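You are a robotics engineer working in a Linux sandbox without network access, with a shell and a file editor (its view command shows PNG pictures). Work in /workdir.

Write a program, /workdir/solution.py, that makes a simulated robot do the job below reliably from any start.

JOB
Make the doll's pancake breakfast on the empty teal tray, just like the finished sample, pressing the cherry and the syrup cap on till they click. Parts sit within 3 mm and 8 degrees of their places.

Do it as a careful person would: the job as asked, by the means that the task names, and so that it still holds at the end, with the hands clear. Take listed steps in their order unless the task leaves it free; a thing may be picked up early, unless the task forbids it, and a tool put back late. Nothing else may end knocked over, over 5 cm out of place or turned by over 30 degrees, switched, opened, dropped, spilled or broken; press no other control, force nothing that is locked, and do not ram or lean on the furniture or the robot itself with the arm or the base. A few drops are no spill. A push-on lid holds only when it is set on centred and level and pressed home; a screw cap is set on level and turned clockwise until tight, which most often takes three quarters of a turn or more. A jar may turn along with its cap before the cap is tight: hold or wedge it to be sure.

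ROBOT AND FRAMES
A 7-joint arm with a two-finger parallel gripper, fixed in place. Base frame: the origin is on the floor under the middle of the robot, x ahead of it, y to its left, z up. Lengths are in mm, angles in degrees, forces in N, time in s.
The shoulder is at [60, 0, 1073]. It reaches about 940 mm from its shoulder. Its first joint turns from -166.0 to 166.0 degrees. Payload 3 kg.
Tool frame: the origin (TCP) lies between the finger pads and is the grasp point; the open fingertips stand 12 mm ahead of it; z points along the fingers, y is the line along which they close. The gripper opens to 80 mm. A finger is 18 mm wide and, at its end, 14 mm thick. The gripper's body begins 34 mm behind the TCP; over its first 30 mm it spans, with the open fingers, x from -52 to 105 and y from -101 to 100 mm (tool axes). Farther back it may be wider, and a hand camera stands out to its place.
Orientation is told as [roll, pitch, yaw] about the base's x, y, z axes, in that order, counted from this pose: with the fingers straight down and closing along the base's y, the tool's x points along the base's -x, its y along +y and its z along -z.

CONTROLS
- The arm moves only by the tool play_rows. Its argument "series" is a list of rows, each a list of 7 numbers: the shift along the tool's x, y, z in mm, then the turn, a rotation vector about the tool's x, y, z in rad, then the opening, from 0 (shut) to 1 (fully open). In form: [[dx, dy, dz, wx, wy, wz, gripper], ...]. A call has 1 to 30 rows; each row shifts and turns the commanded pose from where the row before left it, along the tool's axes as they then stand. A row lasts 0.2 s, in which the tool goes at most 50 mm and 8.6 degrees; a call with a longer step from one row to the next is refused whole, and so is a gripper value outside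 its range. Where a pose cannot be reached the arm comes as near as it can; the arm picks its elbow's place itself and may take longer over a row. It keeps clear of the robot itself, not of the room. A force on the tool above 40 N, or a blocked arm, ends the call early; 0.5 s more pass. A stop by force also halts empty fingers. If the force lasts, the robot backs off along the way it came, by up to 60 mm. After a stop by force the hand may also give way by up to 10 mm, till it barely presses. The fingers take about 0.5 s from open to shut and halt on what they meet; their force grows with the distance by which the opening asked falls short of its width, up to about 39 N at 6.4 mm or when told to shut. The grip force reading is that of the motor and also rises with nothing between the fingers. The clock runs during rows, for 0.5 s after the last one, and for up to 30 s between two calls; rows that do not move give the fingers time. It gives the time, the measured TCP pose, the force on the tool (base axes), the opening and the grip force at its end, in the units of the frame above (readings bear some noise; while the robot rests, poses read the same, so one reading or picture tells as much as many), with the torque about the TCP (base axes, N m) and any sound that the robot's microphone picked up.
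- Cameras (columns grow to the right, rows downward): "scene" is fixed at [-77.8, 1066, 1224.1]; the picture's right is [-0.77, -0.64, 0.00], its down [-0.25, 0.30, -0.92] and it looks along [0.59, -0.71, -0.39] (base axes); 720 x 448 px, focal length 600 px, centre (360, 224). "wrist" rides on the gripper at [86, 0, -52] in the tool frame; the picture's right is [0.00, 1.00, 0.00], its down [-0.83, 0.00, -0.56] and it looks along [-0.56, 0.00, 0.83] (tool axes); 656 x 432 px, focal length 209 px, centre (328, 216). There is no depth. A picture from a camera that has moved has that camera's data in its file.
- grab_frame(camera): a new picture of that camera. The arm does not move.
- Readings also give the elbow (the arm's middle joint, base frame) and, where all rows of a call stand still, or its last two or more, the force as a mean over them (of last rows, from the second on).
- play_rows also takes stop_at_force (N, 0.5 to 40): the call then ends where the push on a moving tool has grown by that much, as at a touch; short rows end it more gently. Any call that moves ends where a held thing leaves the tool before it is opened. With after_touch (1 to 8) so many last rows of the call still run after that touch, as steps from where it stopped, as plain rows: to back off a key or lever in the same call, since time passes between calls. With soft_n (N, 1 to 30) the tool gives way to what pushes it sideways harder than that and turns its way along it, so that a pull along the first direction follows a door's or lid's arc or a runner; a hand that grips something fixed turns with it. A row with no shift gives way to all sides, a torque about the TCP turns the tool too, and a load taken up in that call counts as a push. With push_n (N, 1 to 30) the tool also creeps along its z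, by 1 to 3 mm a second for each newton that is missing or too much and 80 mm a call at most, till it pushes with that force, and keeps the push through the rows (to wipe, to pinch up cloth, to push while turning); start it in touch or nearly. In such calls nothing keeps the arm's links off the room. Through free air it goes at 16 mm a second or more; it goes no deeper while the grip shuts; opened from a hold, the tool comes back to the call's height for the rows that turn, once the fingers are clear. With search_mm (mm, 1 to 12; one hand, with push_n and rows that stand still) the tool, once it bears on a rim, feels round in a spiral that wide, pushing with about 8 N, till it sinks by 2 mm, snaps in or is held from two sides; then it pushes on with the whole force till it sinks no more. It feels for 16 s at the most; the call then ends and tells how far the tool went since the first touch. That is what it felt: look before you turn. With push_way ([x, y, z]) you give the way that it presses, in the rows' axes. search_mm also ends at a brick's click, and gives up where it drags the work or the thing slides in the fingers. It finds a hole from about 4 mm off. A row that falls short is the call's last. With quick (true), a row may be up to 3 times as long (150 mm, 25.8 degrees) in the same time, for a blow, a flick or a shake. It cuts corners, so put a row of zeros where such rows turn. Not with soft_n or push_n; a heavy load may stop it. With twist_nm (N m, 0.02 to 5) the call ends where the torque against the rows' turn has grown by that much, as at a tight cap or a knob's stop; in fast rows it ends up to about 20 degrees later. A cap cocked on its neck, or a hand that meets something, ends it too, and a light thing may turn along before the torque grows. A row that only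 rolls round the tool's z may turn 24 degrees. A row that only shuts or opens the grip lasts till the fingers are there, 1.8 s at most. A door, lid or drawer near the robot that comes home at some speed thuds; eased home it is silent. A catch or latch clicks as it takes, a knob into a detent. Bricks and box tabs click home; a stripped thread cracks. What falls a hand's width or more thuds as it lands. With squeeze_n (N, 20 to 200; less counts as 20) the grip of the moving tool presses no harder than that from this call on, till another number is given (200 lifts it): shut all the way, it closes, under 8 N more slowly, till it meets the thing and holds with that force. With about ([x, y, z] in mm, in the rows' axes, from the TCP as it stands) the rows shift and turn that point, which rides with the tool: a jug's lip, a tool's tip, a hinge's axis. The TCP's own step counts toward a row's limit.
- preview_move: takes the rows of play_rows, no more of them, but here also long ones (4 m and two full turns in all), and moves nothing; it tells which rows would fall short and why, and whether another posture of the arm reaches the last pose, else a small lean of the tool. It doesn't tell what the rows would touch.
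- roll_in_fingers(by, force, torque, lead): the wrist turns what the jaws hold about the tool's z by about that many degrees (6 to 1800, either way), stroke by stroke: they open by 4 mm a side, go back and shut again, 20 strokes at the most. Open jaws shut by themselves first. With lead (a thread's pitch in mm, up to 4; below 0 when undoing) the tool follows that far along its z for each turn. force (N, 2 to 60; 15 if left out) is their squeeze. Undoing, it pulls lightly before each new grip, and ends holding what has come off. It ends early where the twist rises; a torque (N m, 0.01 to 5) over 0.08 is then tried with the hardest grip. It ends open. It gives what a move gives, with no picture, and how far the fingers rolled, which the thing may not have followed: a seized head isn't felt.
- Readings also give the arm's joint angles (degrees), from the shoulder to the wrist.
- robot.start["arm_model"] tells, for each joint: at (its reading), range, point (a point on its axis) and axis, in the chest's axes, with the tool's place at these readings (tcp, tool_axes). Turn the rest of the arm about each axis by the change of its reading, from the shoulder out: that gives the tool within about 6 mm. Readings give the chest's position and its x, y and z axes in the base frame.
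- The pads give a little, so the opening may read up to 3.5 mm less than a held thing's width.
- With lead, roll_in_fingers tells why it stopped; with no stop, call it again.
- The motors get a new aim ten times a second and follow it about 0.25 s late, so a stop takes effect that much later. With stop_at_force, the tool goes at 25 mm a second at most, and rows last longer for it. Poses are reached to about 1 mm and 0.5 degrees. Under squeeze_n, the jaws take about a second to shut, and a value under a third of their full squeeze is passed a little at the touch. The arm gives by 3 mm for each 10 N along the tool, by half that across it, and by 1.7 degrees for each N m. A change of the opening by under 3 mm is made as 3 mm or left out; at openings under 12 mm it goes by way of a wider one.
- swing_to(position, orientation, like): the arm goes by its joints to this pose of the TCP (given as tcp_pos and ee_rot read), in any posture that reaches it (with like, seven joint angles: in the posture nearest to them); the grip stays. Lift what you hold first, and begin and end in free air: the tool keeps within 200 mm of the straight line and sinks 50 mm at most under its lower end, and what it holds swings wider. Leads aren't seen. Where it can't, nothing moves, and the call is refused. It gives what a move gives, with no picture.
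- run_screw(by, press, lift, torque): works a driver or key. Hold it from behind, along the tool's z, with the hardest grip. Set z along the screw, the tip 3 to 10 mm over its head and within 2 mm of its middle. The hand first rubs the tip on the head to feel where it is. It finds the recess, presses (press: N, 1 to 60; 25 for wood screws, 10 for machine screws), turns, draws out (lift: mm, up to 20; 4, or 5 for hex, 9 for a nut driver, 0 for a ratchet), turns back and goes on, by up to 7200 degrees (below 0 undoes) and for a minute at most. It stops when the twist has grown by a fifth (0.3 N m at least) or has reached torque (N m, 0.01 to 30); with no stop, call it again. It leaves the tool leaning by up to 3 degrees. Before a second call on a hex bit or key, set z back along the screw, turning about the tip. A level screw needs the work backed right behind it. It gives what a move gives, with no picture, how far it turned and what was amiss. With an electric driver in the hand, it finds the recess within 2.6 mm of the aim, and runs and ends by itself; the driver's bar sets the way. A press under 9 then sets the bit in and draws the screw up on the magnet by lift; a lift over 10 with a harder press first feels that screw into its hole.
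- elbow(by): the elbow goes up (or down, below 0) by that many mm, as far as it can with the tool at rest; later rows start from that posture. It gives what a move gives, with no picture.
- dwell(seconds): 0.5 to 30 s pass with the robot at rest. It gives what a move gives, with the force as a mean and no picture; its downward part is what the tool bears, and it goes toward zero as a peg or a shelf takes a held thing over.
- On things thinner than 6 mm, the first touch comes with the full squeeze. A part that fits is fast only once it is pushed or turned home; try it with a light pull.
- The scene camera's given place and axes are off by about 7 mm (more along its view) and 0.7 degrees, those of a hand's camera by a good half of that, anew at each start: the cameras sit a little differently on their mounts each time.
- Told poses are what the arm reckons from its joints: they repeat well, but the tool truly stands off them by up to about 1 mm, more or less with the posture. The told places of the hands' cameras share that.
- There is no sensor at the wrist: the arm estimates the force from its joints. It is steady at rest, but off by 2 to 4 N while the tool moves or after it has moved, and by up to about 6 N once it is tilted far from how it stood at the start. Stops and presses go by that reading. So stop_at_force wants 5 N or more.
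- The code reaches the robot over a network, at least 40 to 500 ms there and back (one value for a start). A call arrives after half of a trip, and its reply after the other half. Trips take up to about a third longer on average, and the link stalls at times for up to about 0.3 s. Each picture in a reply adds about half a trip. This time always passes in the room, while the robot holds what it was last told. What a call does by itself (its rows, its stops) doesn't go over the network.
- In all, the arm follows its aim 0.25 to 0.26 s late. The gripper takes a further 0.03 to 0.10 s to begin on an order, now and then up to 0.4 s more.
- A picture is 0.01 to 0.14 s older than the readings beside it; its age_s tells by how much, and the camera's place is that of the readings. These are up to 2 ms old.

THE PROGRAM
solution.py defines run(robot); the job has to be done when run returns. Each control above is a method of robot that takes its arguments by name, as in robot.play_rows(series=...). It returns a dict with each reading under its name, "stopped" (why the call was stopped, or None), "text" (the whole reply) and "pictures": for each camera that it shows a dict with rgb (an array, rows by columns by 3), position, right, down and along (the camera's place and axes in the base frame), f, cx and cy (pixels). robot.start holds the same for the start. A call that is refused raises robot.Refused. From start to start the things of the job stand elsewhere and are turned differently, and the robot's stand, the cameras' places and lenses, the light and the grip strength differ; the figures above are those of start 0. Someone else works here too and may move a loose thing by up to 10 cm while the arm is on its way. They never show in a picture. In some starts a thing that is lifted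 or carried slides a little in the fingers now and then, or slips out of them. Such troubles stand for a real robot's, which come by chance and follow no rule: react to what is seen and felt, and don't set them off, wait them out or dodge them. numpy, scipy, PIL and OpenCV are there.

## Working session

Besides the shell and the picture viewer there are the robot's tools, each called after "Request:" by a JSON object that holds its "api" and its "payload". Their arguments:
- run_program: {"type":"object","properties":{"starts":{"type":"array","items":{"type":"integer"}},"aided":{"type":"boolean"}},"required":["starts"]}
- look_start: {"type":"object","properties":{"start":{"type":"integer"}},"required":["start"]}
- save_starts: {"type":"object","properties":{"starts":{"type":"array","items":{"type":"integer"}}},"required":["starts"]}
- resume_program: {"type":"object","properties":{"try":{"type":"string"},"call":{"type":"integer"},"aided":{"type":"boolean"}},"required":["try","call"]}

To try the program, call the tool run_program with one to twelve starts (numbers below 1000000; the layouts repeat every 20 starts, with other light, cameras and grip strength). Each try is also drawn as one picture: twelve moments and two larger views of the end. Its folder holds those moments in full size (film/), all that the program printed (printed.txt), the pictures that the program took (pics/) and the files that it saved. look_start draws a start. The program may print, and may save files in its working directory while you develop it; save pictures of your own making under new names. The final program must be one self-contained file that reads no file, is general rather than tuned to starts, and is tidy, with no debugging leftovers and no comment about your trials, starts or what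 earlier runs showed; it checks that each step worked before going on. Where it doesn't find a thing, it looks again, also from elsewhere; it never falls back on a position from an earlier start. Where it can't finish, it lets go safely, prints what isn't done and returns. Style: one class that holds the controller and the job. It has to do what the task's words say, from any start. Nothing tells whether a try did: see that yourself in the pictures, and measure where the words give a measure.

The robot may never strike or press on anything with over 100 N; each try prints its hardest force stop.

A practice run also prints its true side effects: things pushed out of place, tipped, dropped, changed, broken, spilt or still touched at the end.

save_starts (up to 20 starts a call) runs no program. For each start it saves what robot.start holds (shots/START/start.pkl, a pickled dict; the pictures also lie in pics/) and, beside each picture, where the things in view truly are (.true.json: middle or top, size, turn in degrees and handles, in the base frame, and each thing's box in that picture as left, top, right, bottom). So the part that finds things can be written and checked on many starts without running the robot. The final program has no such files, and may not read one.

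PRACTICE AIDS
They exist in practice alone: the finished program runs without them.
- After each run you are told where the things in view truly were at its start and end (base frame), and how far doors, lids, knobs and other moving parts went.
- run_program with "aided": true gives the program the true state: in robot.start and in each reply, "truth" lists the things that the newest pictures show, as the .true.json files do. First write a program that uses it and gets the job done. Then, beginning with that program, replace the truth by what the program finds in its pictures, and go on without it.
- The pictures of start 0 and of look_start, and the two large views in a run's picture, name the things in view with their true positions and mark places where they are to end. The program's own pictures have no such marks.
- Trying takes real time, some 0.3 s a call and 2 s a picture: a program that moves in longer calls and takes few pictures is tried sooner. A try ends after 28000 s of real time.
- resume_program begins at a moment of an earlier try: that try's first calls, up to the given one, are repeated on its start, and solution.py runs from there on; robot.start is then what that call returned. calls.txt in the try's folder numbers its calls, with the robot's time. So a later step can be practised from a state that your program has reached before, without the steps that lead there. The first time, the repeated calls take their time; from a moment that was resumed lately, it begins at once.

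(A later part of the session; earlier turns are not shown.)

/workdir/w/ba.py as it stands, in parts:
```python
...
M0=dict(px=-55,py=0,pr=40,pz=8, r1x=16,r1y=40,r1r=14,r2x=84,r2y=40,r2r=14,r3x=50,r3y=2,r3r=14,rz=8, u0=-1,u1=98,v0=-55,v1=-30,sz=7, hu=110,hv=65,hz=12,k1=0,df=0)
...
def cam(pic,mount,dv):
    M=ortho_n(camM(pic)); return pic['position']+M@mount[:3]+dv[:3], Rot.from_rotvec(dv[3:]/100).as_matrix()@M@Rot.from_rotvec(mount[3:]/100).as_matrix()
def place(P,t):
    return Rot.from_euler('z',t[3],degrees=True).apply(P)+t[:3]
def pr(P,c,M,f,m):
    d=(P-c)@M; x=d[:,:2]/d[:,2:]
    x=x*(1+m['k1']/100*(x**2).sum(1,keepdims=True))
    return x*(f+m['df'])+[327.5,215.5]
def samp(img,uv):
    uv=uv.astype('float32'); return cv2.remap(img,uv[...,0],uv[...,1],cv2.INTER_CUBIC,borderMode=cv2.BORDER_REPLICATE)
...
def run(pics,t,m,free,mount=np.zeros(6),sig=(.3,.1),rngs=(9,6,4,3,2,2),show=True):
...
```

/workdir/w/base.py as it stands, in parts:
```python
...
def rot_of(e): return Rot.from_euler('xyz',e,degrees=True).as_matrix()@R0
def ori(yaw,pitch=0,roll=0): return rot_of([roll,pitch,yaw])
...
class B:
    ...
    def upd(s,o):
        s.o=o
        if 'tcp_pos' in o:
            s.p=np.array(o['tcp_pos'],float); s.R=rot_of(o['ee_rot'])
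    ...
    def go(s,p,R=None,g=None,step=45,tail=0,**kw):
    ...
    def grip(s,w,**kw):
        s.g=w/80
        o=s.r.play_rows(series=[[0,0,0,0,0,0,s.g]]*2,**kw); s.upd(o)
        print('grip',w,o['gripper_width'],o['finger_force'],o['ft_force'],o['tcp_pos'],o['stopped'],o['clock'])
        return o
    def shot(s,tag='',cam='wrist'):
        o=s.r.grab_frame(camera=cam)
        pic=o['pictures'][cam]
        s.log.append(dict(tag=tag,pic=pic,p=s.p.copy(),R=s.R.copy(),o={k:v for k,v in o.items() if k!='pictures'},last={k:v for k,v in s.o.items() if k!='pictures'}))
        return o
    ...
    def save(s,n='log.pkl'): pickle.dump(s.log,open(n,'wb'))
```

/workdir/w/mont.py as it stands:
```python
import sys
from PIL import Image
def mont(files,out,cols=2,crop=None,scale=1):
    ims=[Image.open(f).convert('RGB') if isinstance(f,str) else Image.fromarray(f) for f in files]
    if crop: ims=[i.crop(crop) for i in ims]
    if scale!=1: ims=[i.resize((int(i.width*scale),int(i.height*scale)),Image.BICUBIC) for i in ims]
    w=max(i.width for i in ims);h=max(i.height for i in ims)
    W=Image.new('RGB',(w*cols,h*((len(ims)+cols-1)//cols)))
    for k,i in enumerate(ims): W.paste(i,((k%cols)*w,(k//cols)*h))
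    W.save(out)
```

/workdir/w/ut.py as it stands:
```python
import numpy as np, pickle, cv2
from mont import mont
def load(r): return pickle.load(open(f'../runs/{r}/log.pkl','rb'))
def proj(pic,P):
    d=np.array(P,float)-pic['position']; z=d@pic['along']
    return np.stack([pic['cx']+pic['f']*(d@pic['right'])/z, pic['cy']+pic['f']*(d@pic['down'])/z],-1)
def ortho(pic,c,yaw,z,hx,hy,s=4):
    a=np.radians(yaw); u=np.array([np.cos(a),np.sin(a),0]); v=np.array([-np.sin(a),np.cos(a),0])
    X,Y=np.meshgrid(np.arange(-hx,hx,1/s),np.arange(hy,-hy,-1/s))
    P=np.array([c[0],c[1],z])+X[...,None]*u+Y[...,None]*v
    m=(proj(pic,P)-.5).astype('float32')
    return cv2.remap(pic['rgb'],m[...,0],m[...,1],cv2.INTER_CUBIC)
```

View /workdir/w/a.png

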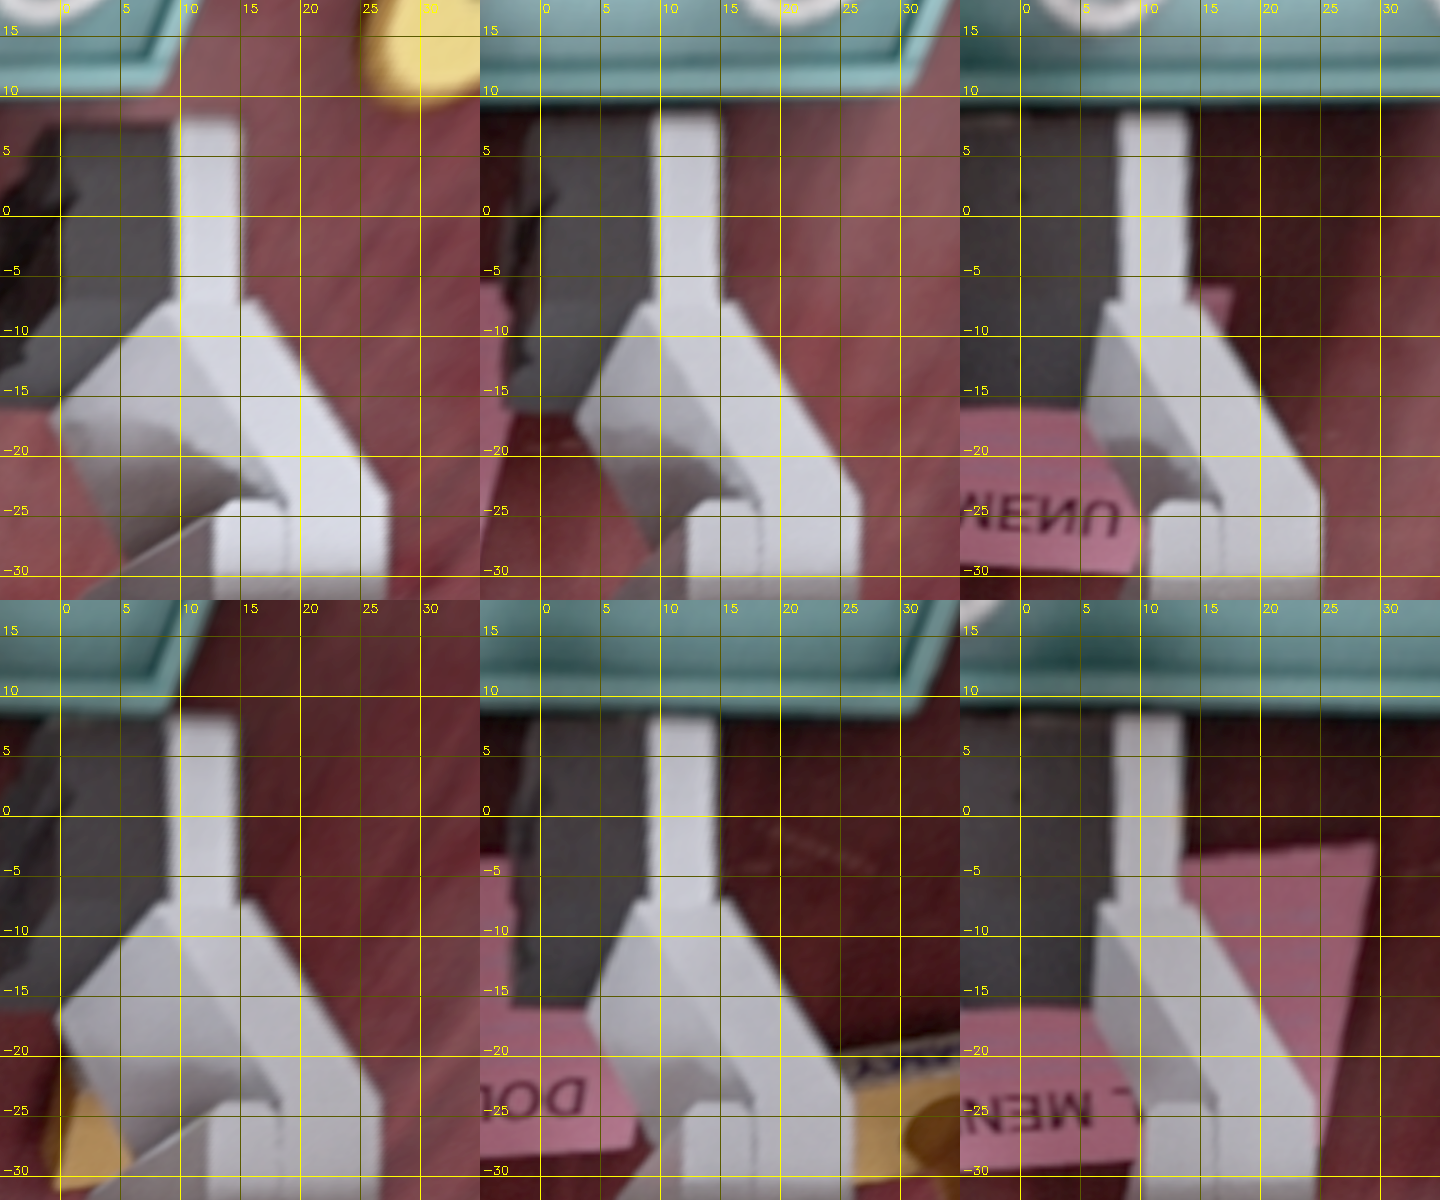

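```bash
cd /workdir/w; cat > t2.py <<'EOF'
from ba import *
L=load('004_start10'); pics=[L[i]['pic'] for i in [1]+list(range(8,26))]
t,mo,m,dv=pickle.load(open('ba10.pkl','rb'))
m['df']=0;m['k1']=0
free=[k for k in M0 if k not in ('hz','df','k1')]
mo2=mo+4*np.array([0,-.5624,.8268,0,0,0]); t2=t-[0,0,4,0]
t,mo,m,dv=run(pics,t2,m,free,mo2,rngs=(3,3,3,2,2,2),show=False); print(t,mo,{k:round(float(v),2) for k,v in m.items()}); print(dv.round(2))
pickle.dump((t,mo,m,dv),open('ba10b.pkl','wb'))
# triangulate pancake holes
for i0 in (34,37,40):
    A_=[];b_=[]
    for i in range(i0,i0+3):
        l=L[i]; tt=[x for x in l['o']['truth'] if x['name']==l['tag']][0]
        c,M=cam(l['pic'],mo,np.zeros(6)); uv=pr(np.array([tt['centre']])+[0,0,4.],c,M,208.7,m)[0]
        rgb=l['pic']['rgb'].astype(float); mask=((rgb[...,1]/(rgb[...,0]+1)>.72)&(rgb[...,2]<.7*rgb[...,1])).astype('uint8')
        cs,_=cv2.findContours(mask,cv2.RETR_EXTERNAL,cv2.CHAIN_APPROX_NONE); cs=[k for k in cs if cv2.pointPolygonTest(k,tuple(uv),False)>0][0][:,0]
        d=np.c_[(cs-[327.5,215.5])/208.7,np.ones(len(cs))]@M.T; A_.append((c,d))
    def res(x):
        return np.concatenate([np.linalg.norm((c+d*((x[2]-c[2])/d[:,2:]))[:,:2]-x[:2],axis=1)-x[3] for c,d in A_])
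    print(tt['centre'],least_squares(res,[*tt['centre'],20]).x)
EOF
python3 t2.py
```

```text
[411.47727496 405.6255126  764.35064253 -45.92599893] [ 3.09591093  0.68232285 -6.19468524  0.31753826  0.84251729  0.63044826] {'px': -55.0, 'py': 0.03, 'pr': 40.02, 'pz': 10.17, 'r1x': 15.91, 'r1y': 39.98, 'r1r': 13.46, 'r2x': 83.57, 'r2y': 39.82, 'r2r': 13.16, 'r3x': 49.81, 'r3y': 2.02, 'r3r': 13.46, 'rz': 10.12, 'u0': -2.4, 'u1': 98.41, 'v0': -56.35, 'v1': -29.67, 'sz': 7.72, 'hu': 110.28, 'hv': 65.32, 'hz': 12.0, 'k1': 0.0, 'df': 0.0}
[[-0.08 -0.03 -0.47 -0.03  0.01 -0.07]
 [ 0.05  0.18 -0.07  0.04 -0.02 -0.03]
 [ 0.13 -0.05 -0.33 -0.   -0.    0.04]
 [ 0.02  0.08 -0.23  0.02  0.   -0.02]
 [ 0.    0.04  0.09  0.01 -0.02  0.03]
 [-0.12  0.11 -0.06  0.    0.03  0.  ]
 [-0.05  0.14  0.1  -0.01 -0.04 -0.05]
 [-0.15  0.11 -0.18  0.01  0.02 -0.01]
 [-0.06 -0.06 -0.1  -0.03 -0.06  0.06]
 [-0.07  0.17  0.08  0.02  0.   -0.  ]
 [-0.26 -0.04 -0.01 -0.02 -0.03 -0.09]
 [ 0.23 -0.18  0.21  0.01  0.02 -0.  ]
 [ 0.19 -0.07  0.11  0.01  0.01 -0.02]
 [ 0.25 -0.36  0.32  0.02 -0.01  0.02]
 [-0.03 -0.02  0.08  0.01 -0.04  0.01]
 [ 0.21 -0.14  0.19 -0.01 -0.    0.02]
 [-0.02  0.2   0.2   0.03 -0.01 -0.03]
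 [ 0.04  0.12  0.05  0.03 -0.08  0.08]
 [-0.27 -0.2   0.02 -0.01  0.04  0.02]]Traceback (most recent call last):
  File "/workdir/w/t2.py", line 16, in <module>
    cs,_=cv2.findContours(mask,cv2.RETR_EXTERNAL,cv2.CHAIN_APPROX_NONE); cs=[k for k in cs if cv2.pointPolygonTest(k,tuple(uv),False)>0][0][:,0]
                                                                            ~~~~~~~~~~~~~~~~~~~~~~~~~~~~~~~~~~~~~~~~~~~~~~~~~~~~~~~~~~~~^^^
IndexError: list index out of range
```

```bash
cd /workdir/w; cat > t2.py <<'EOF'
from ba import *
L=load('004_start10')
t,mo,m,dv=pickle.load(open('ba10b.pkl','rb'))
for i0 in (34,37,40):
    A_=[];b_=[]
    for i in range(i0,i0+3):
        l=L[i]; tt=[x for x in l['o']['truth'] if x['name']==l['tag']]; tt=min(tt,key=lambda x:np.linalg.norm(x['centre']-l['p']))
        c,M=cam(l['pic'],mo,np.zeros(6)); uv=pr(np.array([tt['centre']])+[0,0,4.],c,M,208.7,m)[0]
        rgb=cv2.GaussianBlur(l['pic']['rgb'].astype(float),(0,0),.6); mask=((rgb[...,1]/(rgb[...,0]+1)>.72)&(rgb[...,2]<.75*rgb[...,1])).astype('uint8')
        cs,_=cv2.findContours(mask,cv2.RETR_EXTERNAL,cv2.CHAIN_APPROX_NONE); cs=max(cs,key=lambda k:cv2.pointPolygonTest(k,tuple(uv),True))[:,0]
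        d=np.c_[(cs-[327.5,215.5])/208.7,np.ones(len(cs))]@M.T; A_.append((c,d))
    def res(x):
        return np.concatenate([np.linalg.norm((c+d*((x[2]-c[2])/d[:,2:]))[:,:2]-x[:2],axis=1)-x[3] for c,d in A_])
    print(tt['centre'],least_squares(res,[*tt['centre'],20],loss='soft_l1',f_scale=.3).x)
# tray near wall, side view
ims=[]
for i in (18,19,20):
    c,M=cam(L[i]['pic'],mo,dv[i-7])
    V,Z=np.meshgrid(np.arange(-70,70,1/10),np.arange(18,-10,-1/10))
    P=place(np.stack([110+0*V,V,Z],-1).reshape(-1,3),t)
    im=(255*(samp(L[i]['pic']['rgb'],pr(P,c,M,208.7,m).reshape(*V.shape,2))/255.)**.6).astype('uint8')
    for z in range(-8,18,2): cv2.line(im,(0,(18-z)*10),(400,(18-z)*10),(255,255,0)); cv2.putText(im,str(z),(2,(18-z)*10-2),0,.4,(255,255,0))
    ims.append(im)
mont(ims,'a.png',1)
EOF
python3 t2.py
```

```text
[308.0, 527.0, 764.0] [307.89969992 523.2491536  773.43539591  19.5848103 ]
[608.0, 199.0, 764.0] [607.36877844 199.27175321 770.24749715  17.99285822]
[555.0, 124.0, 764.0] [554.56051656 124.34211043 769.13643241  14.25059875]
```

View /workdir/w/a.png

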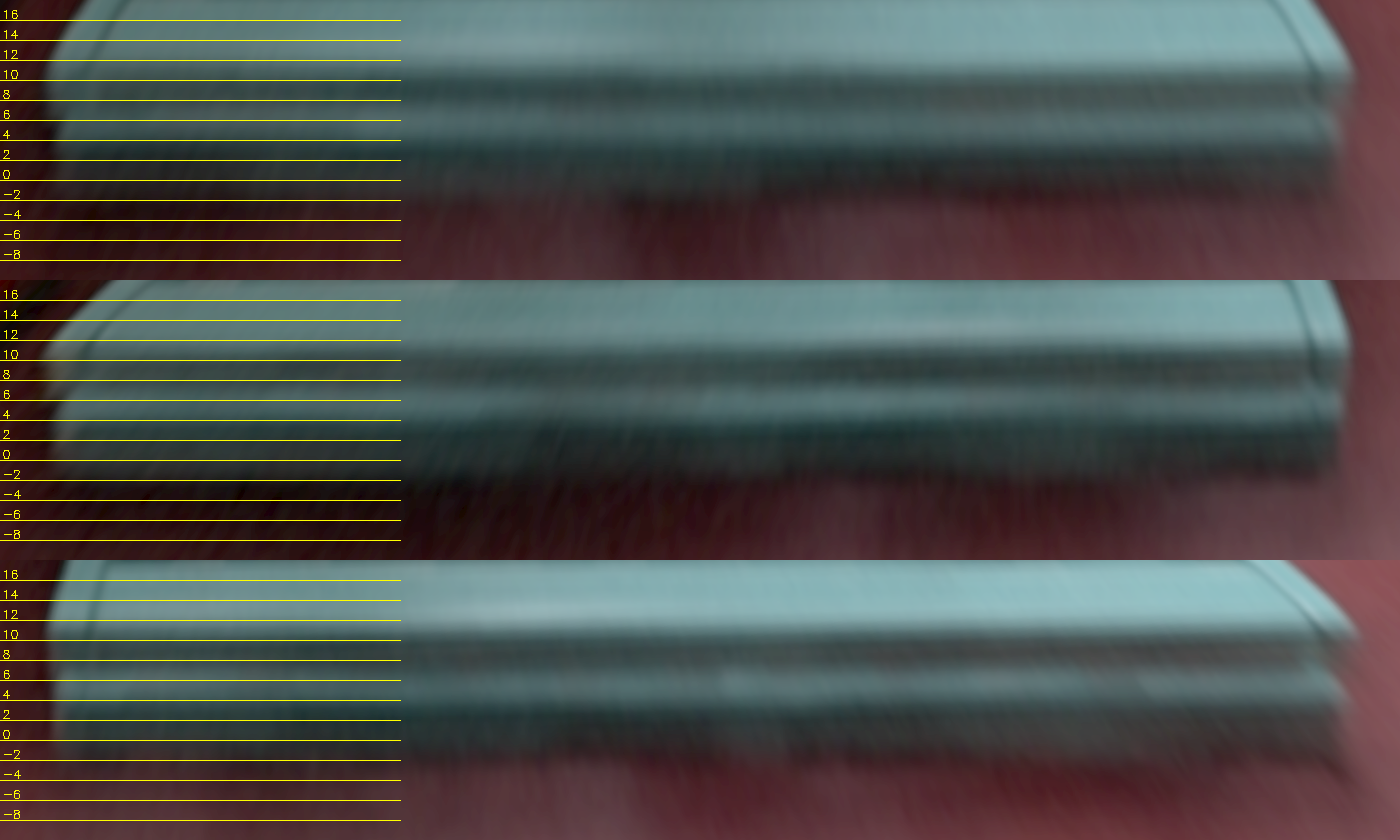

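```bash
cd /workdir; cat w/base.py > solution.py; cat >> solution.py <<'EOF'
def run(robot):
    b=B(robot)
    tr=robot.start['truth']
    T=np.array([*tr[0]['centre'][:2],770.])
    b.go(T+[0,0,100],ori(45),tail=2)
    def seq(name,rows,reps):
        p0=b.p.copy(); R0_=b.R.copy(); c=np.zeros(3); out=[]
        for k in range(reps):
            o=robot.play_rows(series=[[*r,0,0,0,1] for r in rows]); b.upd(o); c+=np.sum(rows,0)
            out.append(R0_.T@(b.p-p0)-c)
        print(name); print(np.round(np.array(out).T,1), o['ee_rot'])
    seq('zero',[[0,0,0]],4)
    seq('x.2',[[.2,0,0]],12)
    seq('-x.2',[[-.2,0,0]],12)
    seq('y.2',[[0,.2,0]],12)
    seq('-y.2',[[0,-.2,0]],12)
    seq('z1',[[0,0,1]],12)
    seq('-z1',[[0,0,-1]],12)
    seq('z5',[[0,0,1]]*5,4)
    seq('-z5',[[0,0,-5]],4)
    seq('x5',[[5,0,0]],4)
    seq('-x5',[[-5,0,0]],4)
    seq('zero',[[0,0,0]],3)
    for xy in ((480,330),(640,130),(400,220)):
        b.go([*xy,880],ori(20),g=.3)
        b.go([*xy,782],ori(20),tail=1)
        b.go([*xy,765],ori(20),step=1,stop_at_force=5)
        o=robot.dwell(seconds=.5); print(o['text']); b.upd(o)
        b.go([*xy,880],ori(20),g=.3)
    b.save()
EOF
```

```text
(no output)
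```

Request:
{"api": "run_program", "payload": {"starts": [10], "aided": true}}

```text
start 10: the program ran to its end; ended at 108 s after 111 calls; force stops 0; side effects: none; picture: runs/005_start10/film.png
truly, at the start (base frame, mm): doll breakfast tray middle [411.0, 406.0, 799.0], turned -46.0 degrees; large foam pancake middle [308.0, 527.0, 764.0], turned -125.0 degrees; large foam pancake middle [447.0, 202.0, 764.0], turned -19.0 degrees; medium foam pancake middle [608.0, 199.0, 764.0], turned -28.0 degrees; medium foam pancake middle [339.0, 309.0, 764.0], turned -66.0 degrees; small foam pancake middle [555.0, 124.0, 764.0], turned -70.0 degrees; small foam pancake middle [564.0, 324.0, 764.0], turned 91.0 degrees; foam cream swirl middle [237.0, 368.0, 765.0], turned 118.0 degrees; toy strawberry middle [295.0, 356.0, 770.0], turned -105.0 degrees; toy strawberry middle [417.0, 266.0, 770.0], turned 66.0 degrees; toy strawberry middle [256.0, 448.0, 770.0], turned 37.0 degrees; doll egg cup middle [747.0, 166.0, 770.0], turned 11.0 degrees; toy egg middle [475.0, 107.0, 771.0], turned -69.0 degrees; toy juice tumbler middle [668.0, 256.0, 776.0], turned -65.0 degrees; toy syrup bottle middle [545.0, 247.0, 781.0], turned 177.0 degrees; toy cherry middle [302.0, 258.0, 768.0], turned -48.0 degrees
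truly, at the end (base frame, mm): doll breakfast tray middle [411.0, 406.0, 799.0], turned -46.0 degrees; large foam pancake middle [308.0, 527.0, 764.0], turned -125.0 degrees; large foam pancake middle [447.0, 202.0, 764.0], turned -19.0 degrees; medium foam pancake middle [608.0, 199.0, 764.0], turned -28.0 degrees; medium foam pancake middle [339.0, 309.0, 764.0], turned -66.0 degrees; small foam pancake middle [555.0, 124.0, 764.0], turned -70.0 degrees; small foam pancake middle [564.0, 324.0, 764.0], turned 91.0 degrees; foam cream swirl middle [237.0, 368.0, 765.0], turned 118.0 degrees; toy strawberry middle [295.0, 356.0, 770.0], turned -105.0 degrees; toy strawberry middle [417.0, 266.0, 770.0], turned 66.0 degrees; toy strawberry middle [256.0, 448.0, 770.0], turned 37.0 degrees; doll egg cup middle [747.0, 166.0, 770.0], turned 11.0 degrees; toy egg middle [475.0, 107.0, 771.0], turned -69.0 degrees; toy juice tumbler middle [668.0, 256.0, 776.0], turned -65.0 degrees; toy syrup bottle middle [545.0, 247.0, 781.0], turned 177.0 degrees; toy cherry middle [302.0, 258.0, 768.0], turned -48.0 degrees
: 0.4
joint angles: [32.0, 28.6, 5.3, 129.0, -6.5, 22.6, 22.6]
elbow: [245.2, 124.9, 1311.2]
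chest position: [0.0, 0.0, 1072.9]
chest axes: [[1.0, 0.0, 0.0], [0.0, 1.0, 0.0], [0.0, 0.0, 1.0]]
go [480. 330. 880.] err [-0.4  0.8 -0.8] [0.09 0.03 0.1 ] F [1.0, 1.4, -0.1] w 23.5 0.1 None t 90.8 []
go [640. 130. 880.] err [ 0.2 -0.8  2.2] [-0.13  0.06 -0.2 ] F [0.3, -0.1, -0.9] w 23.5 0.0 None t 92.6 []
go [640. 130. 782.] err [-0.4 -0.4 -0.1] [-0.28 -0.1  -0.2 ] F [0.5, -0.8, -1.2] w 23.5 0.1 None t 94.1 []
go [640. 130. 765.] err [ 0.2 -0.3  7.1] [-0.28 -0.1   0.2 ] F [0.8, -0.2, 2.3] w 23.5 0.0 stopped in row 12: the force on the tool changed by as much as was asked; the commanded pose now lies on the row's line, as far along as the tool got t 97.0 ["stopped in row 12: the force on the tool changed by as much as was asked; the commanded pose now lies on the row's line, as far along as the tool got"]
clock: 98.1
tcp_pos: [640.2, 129.7, 772.1]
ee_rot: [-0.3, 0.0, 20.3]
ft_force: [1.1, -0.1, 1.8]
mean force: [1.03, -0.17, 1.83]
torque: [0.02, 0.02, 0.12]
gripper_width: 23.5
finger_force: 0.3
joint angles: [11.9, 36.2, 0.7, 115.8, -1.5, 28.1, -6.5]
elbow: [306.9, 53.1, 1278.9]
chest position: [0.0, 0.0, 1072.9]
chest axes: [[1.0, 0.0, 0.0], [0.0, 1.0, 0.0], [0.0, 0.0, 1.0]]
go [640. 130. 880.] err [-0.4  0.1  0.2] [ 0.16 -0.15 -0.2 ] F [1.2, -0.8, -0.7] w 23.5 0.1 None t 99.3 []
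go [400. 220. 880.] err [ 0.3 -0.9  1. ] [ 0.   0.  -0.1] F [0.5, -1.1, 0.5] w 23.5 0.1 None t 101.2 []
go [400. 220. 782.] err [-0.3  0.2  0.1] [-0.01  0.32 -0.  ] F [-0.4, 1.4, 0.9] w 23.5 0.1 None t 102.6 []
go [400. 220. 765.] err [-0.8  0.6  7.1] [ 0.03  0.22 -0.  ] F [-0.6, -1.0, 1.5] w 23.5 0.1 stopped in row 13: the force on the tool changed by as much as was asked; the commanded pose now lies on the row's line, as far along as the tool got t 105.9 ["stopped in row 13: the force on the tool changed by as much as was asked; the commanded pose now lies on the row's line, as far along as the tool got"]
clock: 107.0
tcp_pos: [399.2, 220.5, 772.1]
ee_rot: [0.1, 0.2, 20.0]
ft_force: [-0.4, -0.9, 1.2]
mean force: [-0.43, -0.91, 1.24]
torque: [0.12, -0.09, 0.15]
gripper_width: 23.5
finger_force: 0.1
joint angles: [25.6, 18.6, 5.2, 152.8, -9.6, 9.1, 20.0]
elbow: [218.1, 84.1, 1345.9]
chest position: [0.0, 0.0, 1072.9]
chest axes: [[1.0, 0.0, 0.0], [0.0, 1.0, 0.0], [0.0, 0.0, 1.0]]
go [400. 220. 880.] err [-0.8 -0.3 -0.5] [ 0.26 -0.12  0.  ] F [-0.9, -0.7, -0.1] w 23.5 0.0 None t 108.2 []
```

```bash
cd /workdir; grep -v "chest\|elbow\|joint" runs/005_start10/printed.txt | cut -c1-420 | head -70
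```

```text
go [411. 406. 870.] err [ 0.   0.1 -0.4] [ 0.   -0.14  0.1 ] F [-0.2, 0.4, 0.0] w 80.1 0.1 None t 2.4 ['mean force: [0.07, 0.57, 0.13]']
zero
[[-0.1 -0.1 -0.1 -0.1]
 [-0.1 -0.1 -0.1 -0.1]
 [-0.1 -0.1 -0.1 -0.1]] [-0.1, -0.1, 45.0]
x.2
[[-0.2 -0.4  0.1 -0.1 -0.3  0.8  0.1 -0.1 -0.3  0.6  0.3  0.1]
 [ 0.   0.   0.   0.   0.   0.3  0.1  0.1  0.1  0.2  0.2  0.3]
 [ 0.   0.   0.1  0.2  0.2  0.4  0.5  0.4  0.4  0.5  0.4  0.5]] [-0.1, -0.1, 45.0]
-x.2
[[ 0.2  0.4  0.6 -0.3  0.   0.2  0.4  0.6  0.2  0.3  0.5  0.7]
 [ 0.  -0.  -0.  -0.3 -0.3 -0.3 -0.3 -0.3 -0.4 -0.3 -0.3 -0.3]
 [ 0.  -0.1 -0.1 -0.3 -0.2 -0.3 -0.3 -0.3 -0.3 -0.5 -0.4 -0.4]] [-0.1, -0.1, 45.0]
y.2
[[ 0.   0.  -1.3 -1.1 -1.1 -1.1 -0.5 -0.6 -0.8 -0.7 -0.7 -0.7]
 [-0.2 -0.4  0.2 -0.1 -0.3 -0.5  0.4 -0.3  0.7  0.5  0.3  0.1]
 [ 0.   0.   0.   0.   0.   0.   0.2  0.3  0.2  0.3  0.3  0.3]] [-0.1, -0.1, 45.0]
-y.2
[[ 0.   0.   0.   0.   0.2  0.2  0.2  0.2  0.2  0.6  0.5  0.5]
 [ 0.2  0.4  0.6  0.8 -0.3 -0.1  0.1  0.3  0.5 -0.3  0.   0.2]
 [ 0.   0.   0.   0.  -0.3 -0.3 -0.3 -0.3 -0.3  0.   0.   0. ]] [-0.1, -0.1, 45.0]
z1
[[-0.1 -0.3  0.  -0.2 -0.2  0.   0.2 -0.1 -0.1 -0.1 -0.1 -0. ]
 [-0.1 -0.3 -0.1 -0.2 -0.1  0.  -0.3  0.  -0.2  0.1 -0.1 -0. ]
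 [-0.2  0.1 -0.1  0.   0.  -0.   0.   0.2  0.1  0.2 -0.1  0.1]] [-0.1, -0.1, 45.0]
-z1
[[-0.1 -0.2 -0.3  0.1 -0.1 -0.  -0.1 -0.2 -0.3 -0.  -0.3 -0.3]
 [-0.  -0.2 -0.4 -0.2 -0.3 -0.3 -0.4 -0.4 -0.2 -0.3 -0.2 -0.3]
 [-0.1  0.1 -0.1  0.1  0.1 -0.1 -0.2 -0.2 -0.2 -0.4 -0.3 -0.4]] [-0.1, -0.1, 45.0]
z5
[[ 0.2  0.2 -0.1  0.2]
 [-0.1 -0.1  0.  -0.1]
 [-0.  -0.3  0.2 -1. ]] [0.1, -0.2, 45.1]
-z5
[[ 0.2 -0.  -0.  -0.2]
 [ 0.1  0.  -0.1  0. ]
 [ 0.8  1.1  1.   0.9]] [-0.1, -0.2, 45.0]
x5
[[ 0.   0.1 -0.3 -0.1]
 [ 0.6  0.2  0.3  0.3]
 [ 0.3  0.4 -0.1  0. ]] [-0.1, -0.1, 45.0]
-x5
[[ 0.   0.2  0.4 -0.3]
 [-0.   0.1  0.5  0.2]
 [-0.2 -0.1  0.1 -0.2]] [-0.1, -0.1, 45.0]
zero
[[0.2 0.2 0.2]
 [0.1 0.1 0.1]
 [0.2 0.2 0.2]] [-0.1, -0.1, 45.0]
go [480. 330. 880.] err [ 0.  -0.4  0. ] [ 0.15  0.16 -0.1 ] F [-0.7, 0.5, -0.7] w 23.5 0.1 None t 85.6 []
go [480. 330. 782.] err [-0.1 -0.8 -0.4] [-0.03  0.09  0.1 ] F [0.5, -1.6, 0.3] w 23.5 0.1 None t 87.0 []
go [480. 330. 765.] err [ 0.2 -0.6 16.2] [0.09 0.03 0.1 ] F [-0.3, -1.1, -0.4] w 23.5 0.0 stopped in row 4: the force on the tool changed by as much as was asked; the commanded pose now lies on the row's line, as far along as the tool got t 88.5 ["stopped in row 4: the force on the tool changed by as much as was asked; the commanded pose now lies on the row's line, as far along as the tool got"]
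clock: 89.6
tcp_pos: [480.2, 329.4, 781.2]
ee_rot: [0.1, 0.0, 20.1]
ft_force: [-0.5, -1.4, -0.2]
mean force: [-0.51, -1.41, -0.13]
torque: [0.05, -0.09, 0.03]
gripper_width: 23.8
finger_force: 0.4
go [480. 330. 880.] err [-0.4  0.8 -0.8] [0.09 0.03 0.1 ] F [1.0, 1.4, -0.1] w 23.5 0.1 None t 90.8 []
go [640. 130. 880.] err [ 0.2 -0.8  2.2] [-0.13  0.06 -0.2 ] F [0.3, -0.1, -0.9] w 23.5 0.0 None t 92.6 []
go [640. 130. 782.] err [-0.4 -0.4 -0.1] [-0.28 -0.1  -0.2 ] F [0.5, -0.8, -1.2] w 23.5 0.1 None t 94.1 []
go [640. 130. 765.] err [ 0.2 -0.3  7.1] [-0.28 -0.1   0.2 ] F [0.8, -0.2, 2.3] w 23.5 0.0 stopped in row 12: the force on the tool changed by as much as was asked; the commanded pose now lies on the row's line, as far along as the tool got t 97.0 ["stopped in row 12: the force on the tool changed by as much as was asked; the commanded pose now lies on the row's line, as far along as the tool got"]
clock: 98.1
tcp_pos: [640.2, 129.7, 772.1]
ee_rot: [-0.3, 0.0, 20.3]
ft_force: [1.1, -0.1, 1.8]
mean force: [1.03, -0.17, 1.83]
torque: [0.02, 0.02, 0.12]
```

```bash
cd /workdir/w; python3 -c "
from ut import *
L=load('004_start10')
g=lambda i:(255*(L[i]['pic']['rgb']/255.)**.7).astype('uint8')
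mont([g(i) for i in (27,28,32,33)],'a.png',2,(178,130,478,355),2.6)
"
```

```text
(no output)
```

View /workdir/w/a.png

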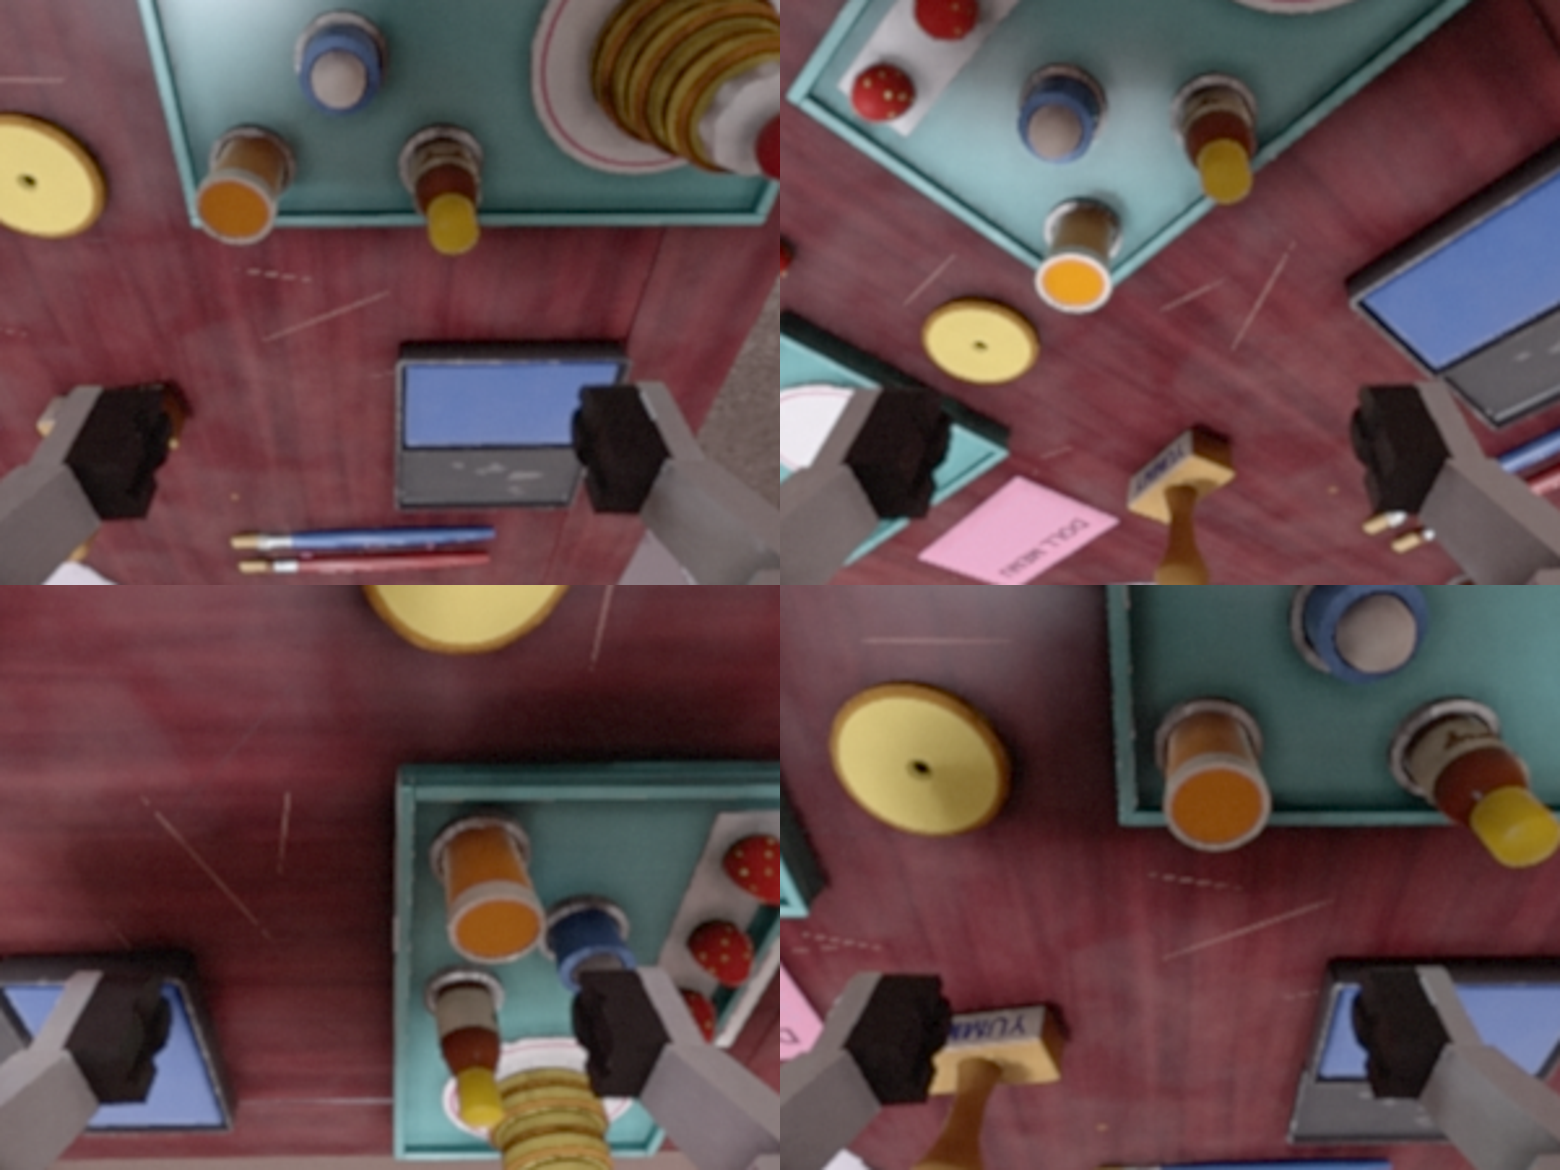

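```bash
cd /workdir; cat > w/exp1.py <<'EOF'
def run(robot):
    b=B(robot)
    tr=robot.start['truth']
    T=np.array([411.5,405.6,760.]); a=np.radians(-45.93)
    u=np.array([np.cos(a),np.sin(a),0]); v=np.array([-np.sin(a),np.cos(a),0]); Z=np.array([0,0,1.])
    def find(n,k=0): return [t for t in tr if n in t['name']][k]
    def tell(o,i):
        t=o['truth']; 
        for x in t:
            if x['name']==i['name']: print('   truth',x['name'],x['centre'],x['tilt'],x['foot_top_z'],x['yaw'])
    def job(t,tip,uv,zseat,yaw,pyaw,zstart,press=0,zmin=0,w=None):
        print('=====',t['name'])
        c=np.array([*t['centre'][:2],760.]); w=w or t['size'][0]
        b.go(c+Z*125,ori(pyaw),g=min(1,(w+18)/80)); b.go(c+Z*65,ori(pyaw)); b.shot('pre '+t['name'])
        b.go(c+Z*(tip+12+10)); b.go(c+Z*(tip+12),step=4)
        off=b.p-c
        b.grip(0,squeeze_n=25); b.shot('grasp '+t['name'])
        b.go(c+Z*125,step=20); 
        off=rot_of([0,0,yaw])@rot_of([0,0,pyaw]).T@np.array([off[0],off[1],off[2]]); 
        R=ori(yaw); off-=R[:,1]*(off@R[:,1])
        g=T+u*uv[0]+v*uv[1]+off
        b.go(np.r_[g[:2],885],R); b.go(g+Z*(zstart+6),step=20); b.go(g+Z*zstart,step=3)
        o=b.shot('hover '+t['name']); tell(o,t)
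        b.go(np.r_[g[:2],max(g[2]+zseat-1.5,760+zmin)],step=2,stop_at_force=6)
        if press:
            o=b.go(b.p-Z*12,step=1,stop_at_force=press); print(o['text'].split('\n')[-3:], o.keys())
        o=b.shot('down '+t['name']); tell(o,t)
        b.grip(w+8); b.go(b.p+Z*30,step=10); o=b.shot('done '+t['name']); tell(o,t)
        b.go(np.r_[b.p[:2],885])
    for k,uu in enumerate((12,48,84)): job(find('strawberry',k),2,(uu,-43),9.7,44 if k==0 else 134,45,24) if False else job(find('strawberry',k),2,(uu,-43),9.7,134,45,24)
    job(find('cup'),7,(50,2),8,134,20,20)
    job(find('toy egg'),7.5,(50,2),16,134,20,34,zmin=41.5)
    job(find('tumbler'),12,(84,40),8,134,20,20)
    job(find('bottle'),9,(16,40),8,90,20,20)
    z=12
    for n in ('large','medium','small'):
        for k in (0,1):
            job(find(n,k),1,(-55,0),z,45,135 if (n,k)==('large',0) else 45,84,zmin=48); z+=8
    job(find('cream'),1,(-55,0),z,45,45,84)
    job(find('cherry'),2,(-55,0),70,45,45,84,press=30)
    b.save()
EOF
cat w/base.py w/exp1.py > solution.py
```

```text
(no output)
```

Request:
{"api": "run_program", "payload": {"starts": [10], "aided": true}}

```text
start 10: the program ran to its end; ended at 312 s after 271 calls; force stops 0; side effects: none; picture: runs/006_start10/film.png
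truly, at the start (base frame, mm): doll breakfast tray middle [411.0, 406.0, 799.0], turned -46.0 degrees; large foam pancake middle [308.0, 527.0, 764.0], turned -125.0 degrees; large foam pancake middle [447.0, 202.0, 764.0], turned -19.0 degrees; medium foam pancake middle [608.0, 199.0, 764.0], turned -28.0 degrees; medium foam pancake middle [339.0, 309.0, 764.0], turned -66.0 degrees; small foam pancake middle [555.0, 124.0, 764.0], turned -70.0 degrees; small foam pancake middle [564.0, 324.0, 764.0], turned 91.0 degrees; foam cream swirl middle [237.0, 368.0, 765.0], turned 118.0 degrees; toy strawberry middle [295.0, 356.0, 770.0], turned -105.0 degrees; toy strawberry middle [417.0, 266.0, 770.0], turned 66.0 degrees; toy strawberry middle [256.0, 448.0, 770.0], turned 37.0 degrees; doll egg cup middle [747.0, 166.0, 770.0], turned 11.0 degrees; toy egg middle [475.0, 107.0, 771.0], turned -69.0 degrees; toy juice tumbler middle [668.0, 256.0, 776.0], turned -65.0 degrees; toy syrup bottle middle [545.0, 247.0, 781.0], turned 177.0 degrees; toy cherry middle [302.0, 258.0, 768.0], turned -48.0 degrees
truly, at the end (base frame, mm): doll breakfast tray middle [411.0, 406.0, 799.0], turned -46.0 degrees; large foam pancake middle [373.0, 445.0, 777.0], turned 147.0 degrees; large foam pancake middle [415.0, 465.0, 782.0], turned -83.0 degrees; medium foam pancake middle [373.0, 446.0, 785.0], turned -28.0 degrees; medium foam pancake middle [373.0, 445.0, 793.0], turned -65.0 degrees; small foam pancake middle [374.0, 445.0, 801.0], turned -80.0 degrees; small foam pancake middle [374.0, 445.0, 809.0], turned 91.0 degrees; foam cream swirl middle [373.0, 446.0, 818.0], turned 118.0 degrees; toy strawberry middle [389.0, 367.0, 781.0], turned -21.0 degrees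; toy strawberry middle [415.0, 341.0, 781.0], turned 155.0 degrees; toy strawberry middle [440.0, 315.0, 781.0], turned 126.0 degrees; doll egg cup middle [448.0, 371.0, 779.0], turned 123.0 degrees; toy egg middle [448.0, 371.0, 791.0], turned 69.0 degrees; toy juice tumbler middle [499.0, 373.0, 785.0], turned 50.0 degrees; toy syrup bottle middle [451.0, 421.0, 790.0], turned -113.0 degrees; toy cherry middle [373.0, 445.0, 840.0], turned -49.0 degrees
373.0, 445.0, 818.0] 0 [813.0, 823.0] 118.0
go [373.9 445.4 885. ] err [0.1 0.5 0.4] [-0.35  0.07  0.  ] F [0.1, 0.1, -0.1] w 35.0 0.1 None t 289.7 []
===== toy cherry
go [302. 258. 885.] err [ 0.3 -1.  -0.6] [0.14 0.   0.  ] F [0.1, -0.6, 0.6] w 35.0 0.0 None t 291.5 []
go [302. 258. 825.] err [0.2 0.6 0.3] [0. 0. 0.] F [1.0, -1.6, 0.9] w 35.0 0.0 None t 292.5 []
go [302. 258. 784.] err [ 0.3 -0.7 -0.2] [-0.07  0.07 -0.  ] F [0.6, -0.4, 0.3] w 35.0 0.0 None t 293.5 []
go [302. 258. 774.] err [-0.7  0.1 -0.1] [0. 0. 0.] F [-0.2, -0.9, 0.7] w 35.0 0.1 None t 294.8 []
grip 0 16.8 25.7 [-0.1, -0.7, 0.7] [301.3, 258.1, 773.9] None 296.0
go [302. 258. 885.] err [-0.1  0.4 -0.1] [0. 0. 0.] F [0.6, -0.9, 0.1] w 16.5 26.1 None t 298.0 []
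go [372.9 444.8 885. ] err [ 0.05 -0.02 -0.2 ] [0. 0. 0.] F [1.1, -0.8, 1.3] w 16.5 26.2 None t 299.6 []
go [372.9 444.8 863.9] err [0.55 0.18 0.6 ] [0.  0.  0.1] F [0.2, -0.8, 1.4] w 16.5 26.1 None t 300.7 []
go [372.9 444.8 857.9] err [-0.45 -0.12  0.  ] [0. 0. 0.] F [0.5, -0.7, 1.6] w 16.5 25.8 None t 301.9 []
   truth toy cherry [373.0, 445.0, 853.0] 3 [844.0, 861.0] -48.0
go [372.9 444.8 842.4] err [-0.15 -0.62  2.9 ] [-0.07 -0.07  0.1 ] F [-0.2, -2.1, -1.8] w 16.5 26.4 stopped in row 8: the force on the tool changed by as much as was asked; the commanded pose now lies on the row's line, as far along as the tool got t 304.4 ['heard: snap', "stopped in row 8: the force on the tool changed by as much as was asked; the commanded pose now lies on the row's line, as far along as the tool got"]
go [372.8 444.2 833.3] err [ 0.3  0.2 11.5] [ 0.07 -0.35 -0.  ] F [-5.8, -9.3, 24.5] w 16.5 26.2 None t 307.4 []
["joints allow a turn about the tool's z of: [150.0, -260.0]", 'chest position: [-0.5, -0.5, 1072.9]', 'chest axes: [[1.0, 0.0, 0.0005], [0.0, 1.0, 0.0006], [-0.0005, -0.0006, 1.0]]'] dict_keys(['stopped', 'text', 'clock', 'tcp_pos', 'ee_rot', 'ft_force', 'torque', 'gripper_width', 'finger_force', 'joint angles', 'elbow', "joints allow a turn about the tool's z of", 'chest position', 'chest axes', 'truth', 'pictures'])
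   truth toy cherry [373.0, 445.0, 840.0] 4 [831.0, 849.0] -49.0
grip 26.0 26.6 0.1 [0.0, -0.6, 0.4] [373.2, 444.7, 844.8] None 309.8
go [373.2 444.7 874.8] err [  0.1  -0.6 -11. ] [ 0.    0.57 -0.4 ] F [-0.6, -1.4, 0.5] w 26.6 0.1 None t 311.0 []
   truth toy cherry [373.0, 445.0, 840.0] 0 [832.0, 848.0] -49.0
go [373.3 444.1 885. ] err [-0.9  0.  -0.6] [0.35 0.21 0.1 ] F [0.6, 0.0, 0.0] w 26.6 0.0 None t 312.0 []
```

```bash
cd /workdir; grep -n "====\|heard\|stopped\|grip 0\|truth" runs/006_start10/printed.txt | sed 's/stopped in row \([0-9]*\): the force on the tool changed by as much as was asked; the commanded pose now lies on the row.s line, as far along as the tool got/STOP\1/g' | awk '/=====/{n=$0} {print}' | grep -v "truth" | cut -c1-200; cd w; python3 -c "
from ut import *
L=load('006_start10')
print([(i,l['tag']) for i,l in enumerate(L) if 'hover' in l['tag']])
g=lambda i:(255*(L[i]['pic']['rgb']/255.)**.7).astype('uint8')
mont([g(i) for i in (1,2,17,22,27,32,36,37,41,42,67,72)],'a.png',4,(228,170,428,390),2)
"
```

```text
1:===== toy strawberry
6:grip 0 16.2 25.6 [0.2, -1.2, 0.2] [294.8, 356.6, 773.8] None 6.8
14:go [388.7 367.4 782. ] err [-0.06  0.12  5.1 ] [0.07 0.07 0.1 ] F [0.4, 0.4, 0.2] w 16.2 25.4 STOP8 t 17.0 ["STOP8"]
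24:===== toy strawberry
29:grip 0 16.2 25.3 [0.5, -0.5, 1.1] [416.9, 266.3, 773.6] None 28.5
37:go [414.  341.2 782.5] err [0.26 0.05 4.7 ] [ 0.06 -0.35 -0.3 ] F [0.8, 0.4, 1.2] w 16.2 26.0 STOP8 t 38.6 ["STOP8"]
47:===== toy strawberry
52:grip 0 17.1 25.8 [0.8, 0.2, 0.6] [255.7, 448.1, 773.9] None 50.0
60:go [439.  315.4 782.1] err [ 0.62 -0.09  4.8 ] [-0.14  0.14 -0.1 ] F [0.7, -0.5, 1.4] w 17.1 25.6 STOP8 t 60.4 ["STOP8"]
70:===== doll egg cup
75:grip 0 22.4 25.9 [0.4, -1.3, 2.0] [746.8, 166.2, 780.0] None 72.6
81:go [447.8 370.9 786.2] err [0.16 0.16 2.8 ] [-0.14  0.14 -0.1 ] F [-0.1, -1.7, 0.0] w 22.4 26.3 STOP7 t 83.2 ["STOP7"]
87:===== toy egg
92:grip 0 14.0 26.2 [-0.3, -0.3, -0.9] [475.2, 106.4, 779.6] None 95.5
104:===== toy juice tumbler
109:grip 0 23.0 26.3 [0.2, -0.2, -1.2] [667.4, 256.3, 783.4] None 118.1
115:go [498.9 372.8 790. ] err [-0.35 -0.47  2.5 ] [-0.14 -0.14  0.4 ] F [0.5, 0.7, 0.7] w 23.0 26.4 STOP8 t 128.7 ["STOP8"]
121:===== toy syrup bottle
126:grip 0 21.3 25.8 [0.5, 0.3, 0.0] [544.6, 246.8, 780.5] None 140.9
132:go [451.4 421.6 787.1] err [-0.37 -0.28  2.3 ] [-0.1  0.2 -0.1] F [0.7, -0.4, 1.3] w 21.3 25.7 STOP7 t 150.3 ["STOP7"]
138:===== large foam pancake
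143:grip 0 36.4 23.4 [-0.8, 3.6, 2.4] [307.5, 528.0, 773.4] None 160.5
150:go [373.7 445.6 808. ] err [ 0.05 -0.32 39.6 ] [0.07 0.07 0.2 ] F [-0.3, -0.3, 0.6] w 35.8 22.4 STOP8 t 170.1 ["STOP8"]
158:===== large foam pancake
163:grip 0 36.7 21.3 [-0.4, -0.8, 1.1] [447.1, 201.9, 772.4] None 181.2
170:go [373.4 445.3 808. ] err [ 0.7   0.43 42.1 ] [ 0.    0.42 -0.1 ] F [0.4, -1.6, 0.9] w 36.1 24.9 STOP6 t 189.3 ["STOP6"]
178:===== medium foam pancake
183:grip 0 29.7 26.2 [0.6, -1.2, 1.0] [608.3, 198.7, 773.1] None 199.9
190:go [373.3 445.2 808. ] err [ 0.5   0.13 37.7 ] [0.  0.  0.4] F [1.0, 0.0, 1.4] w 39.8 26.3 STOP9 t 209.2 ["STOP9"]
198:===== medium foam pancake
203:grip 0 30.2 24.0 [1.2, 0.5, 0.9] [339.1, 309.2, 773.1] None 219.2
210:go [373.4 445.3 808. ] err [-0.1  -0.17 38.7 ] [-0.14  0.   -0.2 ] F [1.1, -2.1, -0.1] w 30.0 24.4 STOP8 t 227.8 ["STOP8"]
218:===== small foam pancake
223:grip 0 24.9 24.4 [0.4, -0.4, 0.4] [555.6, 123.9, 772.5] None 239.1
230:go [373.5 445.4 815. ] err [2.00e-01 3.00e-02 3.03e+01] [ 0.   -0.28 -0.  ] F [-0.6, -2.5, 2.3] w 24.6 23.9 STOP8 t 248.1 ["STOP8"]
238:===== small foam pancake
243:grip 0 24.4 23.7 [1.0, -1.2, -0.2] [563.9, 323.6, 773.1] None 258.7
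250:go [373.  444.9 823.6] err [ 1.50e-01 -2.00e-02  2.26e+01] [-0.14  0.14  0.1 ] F [0.2, 0.1, 0.9] w 24.4 23.5 STOP8 t 267.2 ["STOP8"]
258:===== foam cream swirl
263:grip 0 17.1 26.1 [1.7, -1.5, -0.7] [238.0, 368.6, 772.7] None 276.8
269:go [374.  445.9 831. ] err [ 0.05  0.18 16.2 ] [-0.14 -0.28 -0.  ] F [0.7, -0.6, 2.1] w 17.1 25.8 STOP7 t 286.0 ["STOP7"]
275:===== toy cherry
280:grip 0 16.8 25.7 [-0.1, -0.7, 0.7] [301.3, 258.1, 773.9] None 296.0
286:go [372.9 444.8 842.4] err [-0.15 -0.62  2.9 ] [-0.07 -0.07  0.1 ] F [-0.2, -2.1, -1.8] w 16.5 26.4 STOP8 t 304.4 ['heard: snap', "STOP8"]
[(2, 'hover toy strawberry'), (7, 'hover toy strawberry'), (12, 'hover toy strawberry'), (17, 'hover doll egg cup'), (22, 'hover toy egg'), (27, 'hover toy juice tumbler'), (32, 'hover toy syrup bottle'), (37, 'hover large foam pancake'), (42, 'hover large foam pancake'), (47, 'hover medium foam pancake'), (52, 'hover medium foam pancake'), (57, 'hover small foam pancake'), (62, 'hover small foam pancake'), (67, 'hover foam cream swirl'), (72, 'hover toy cherry')]
```

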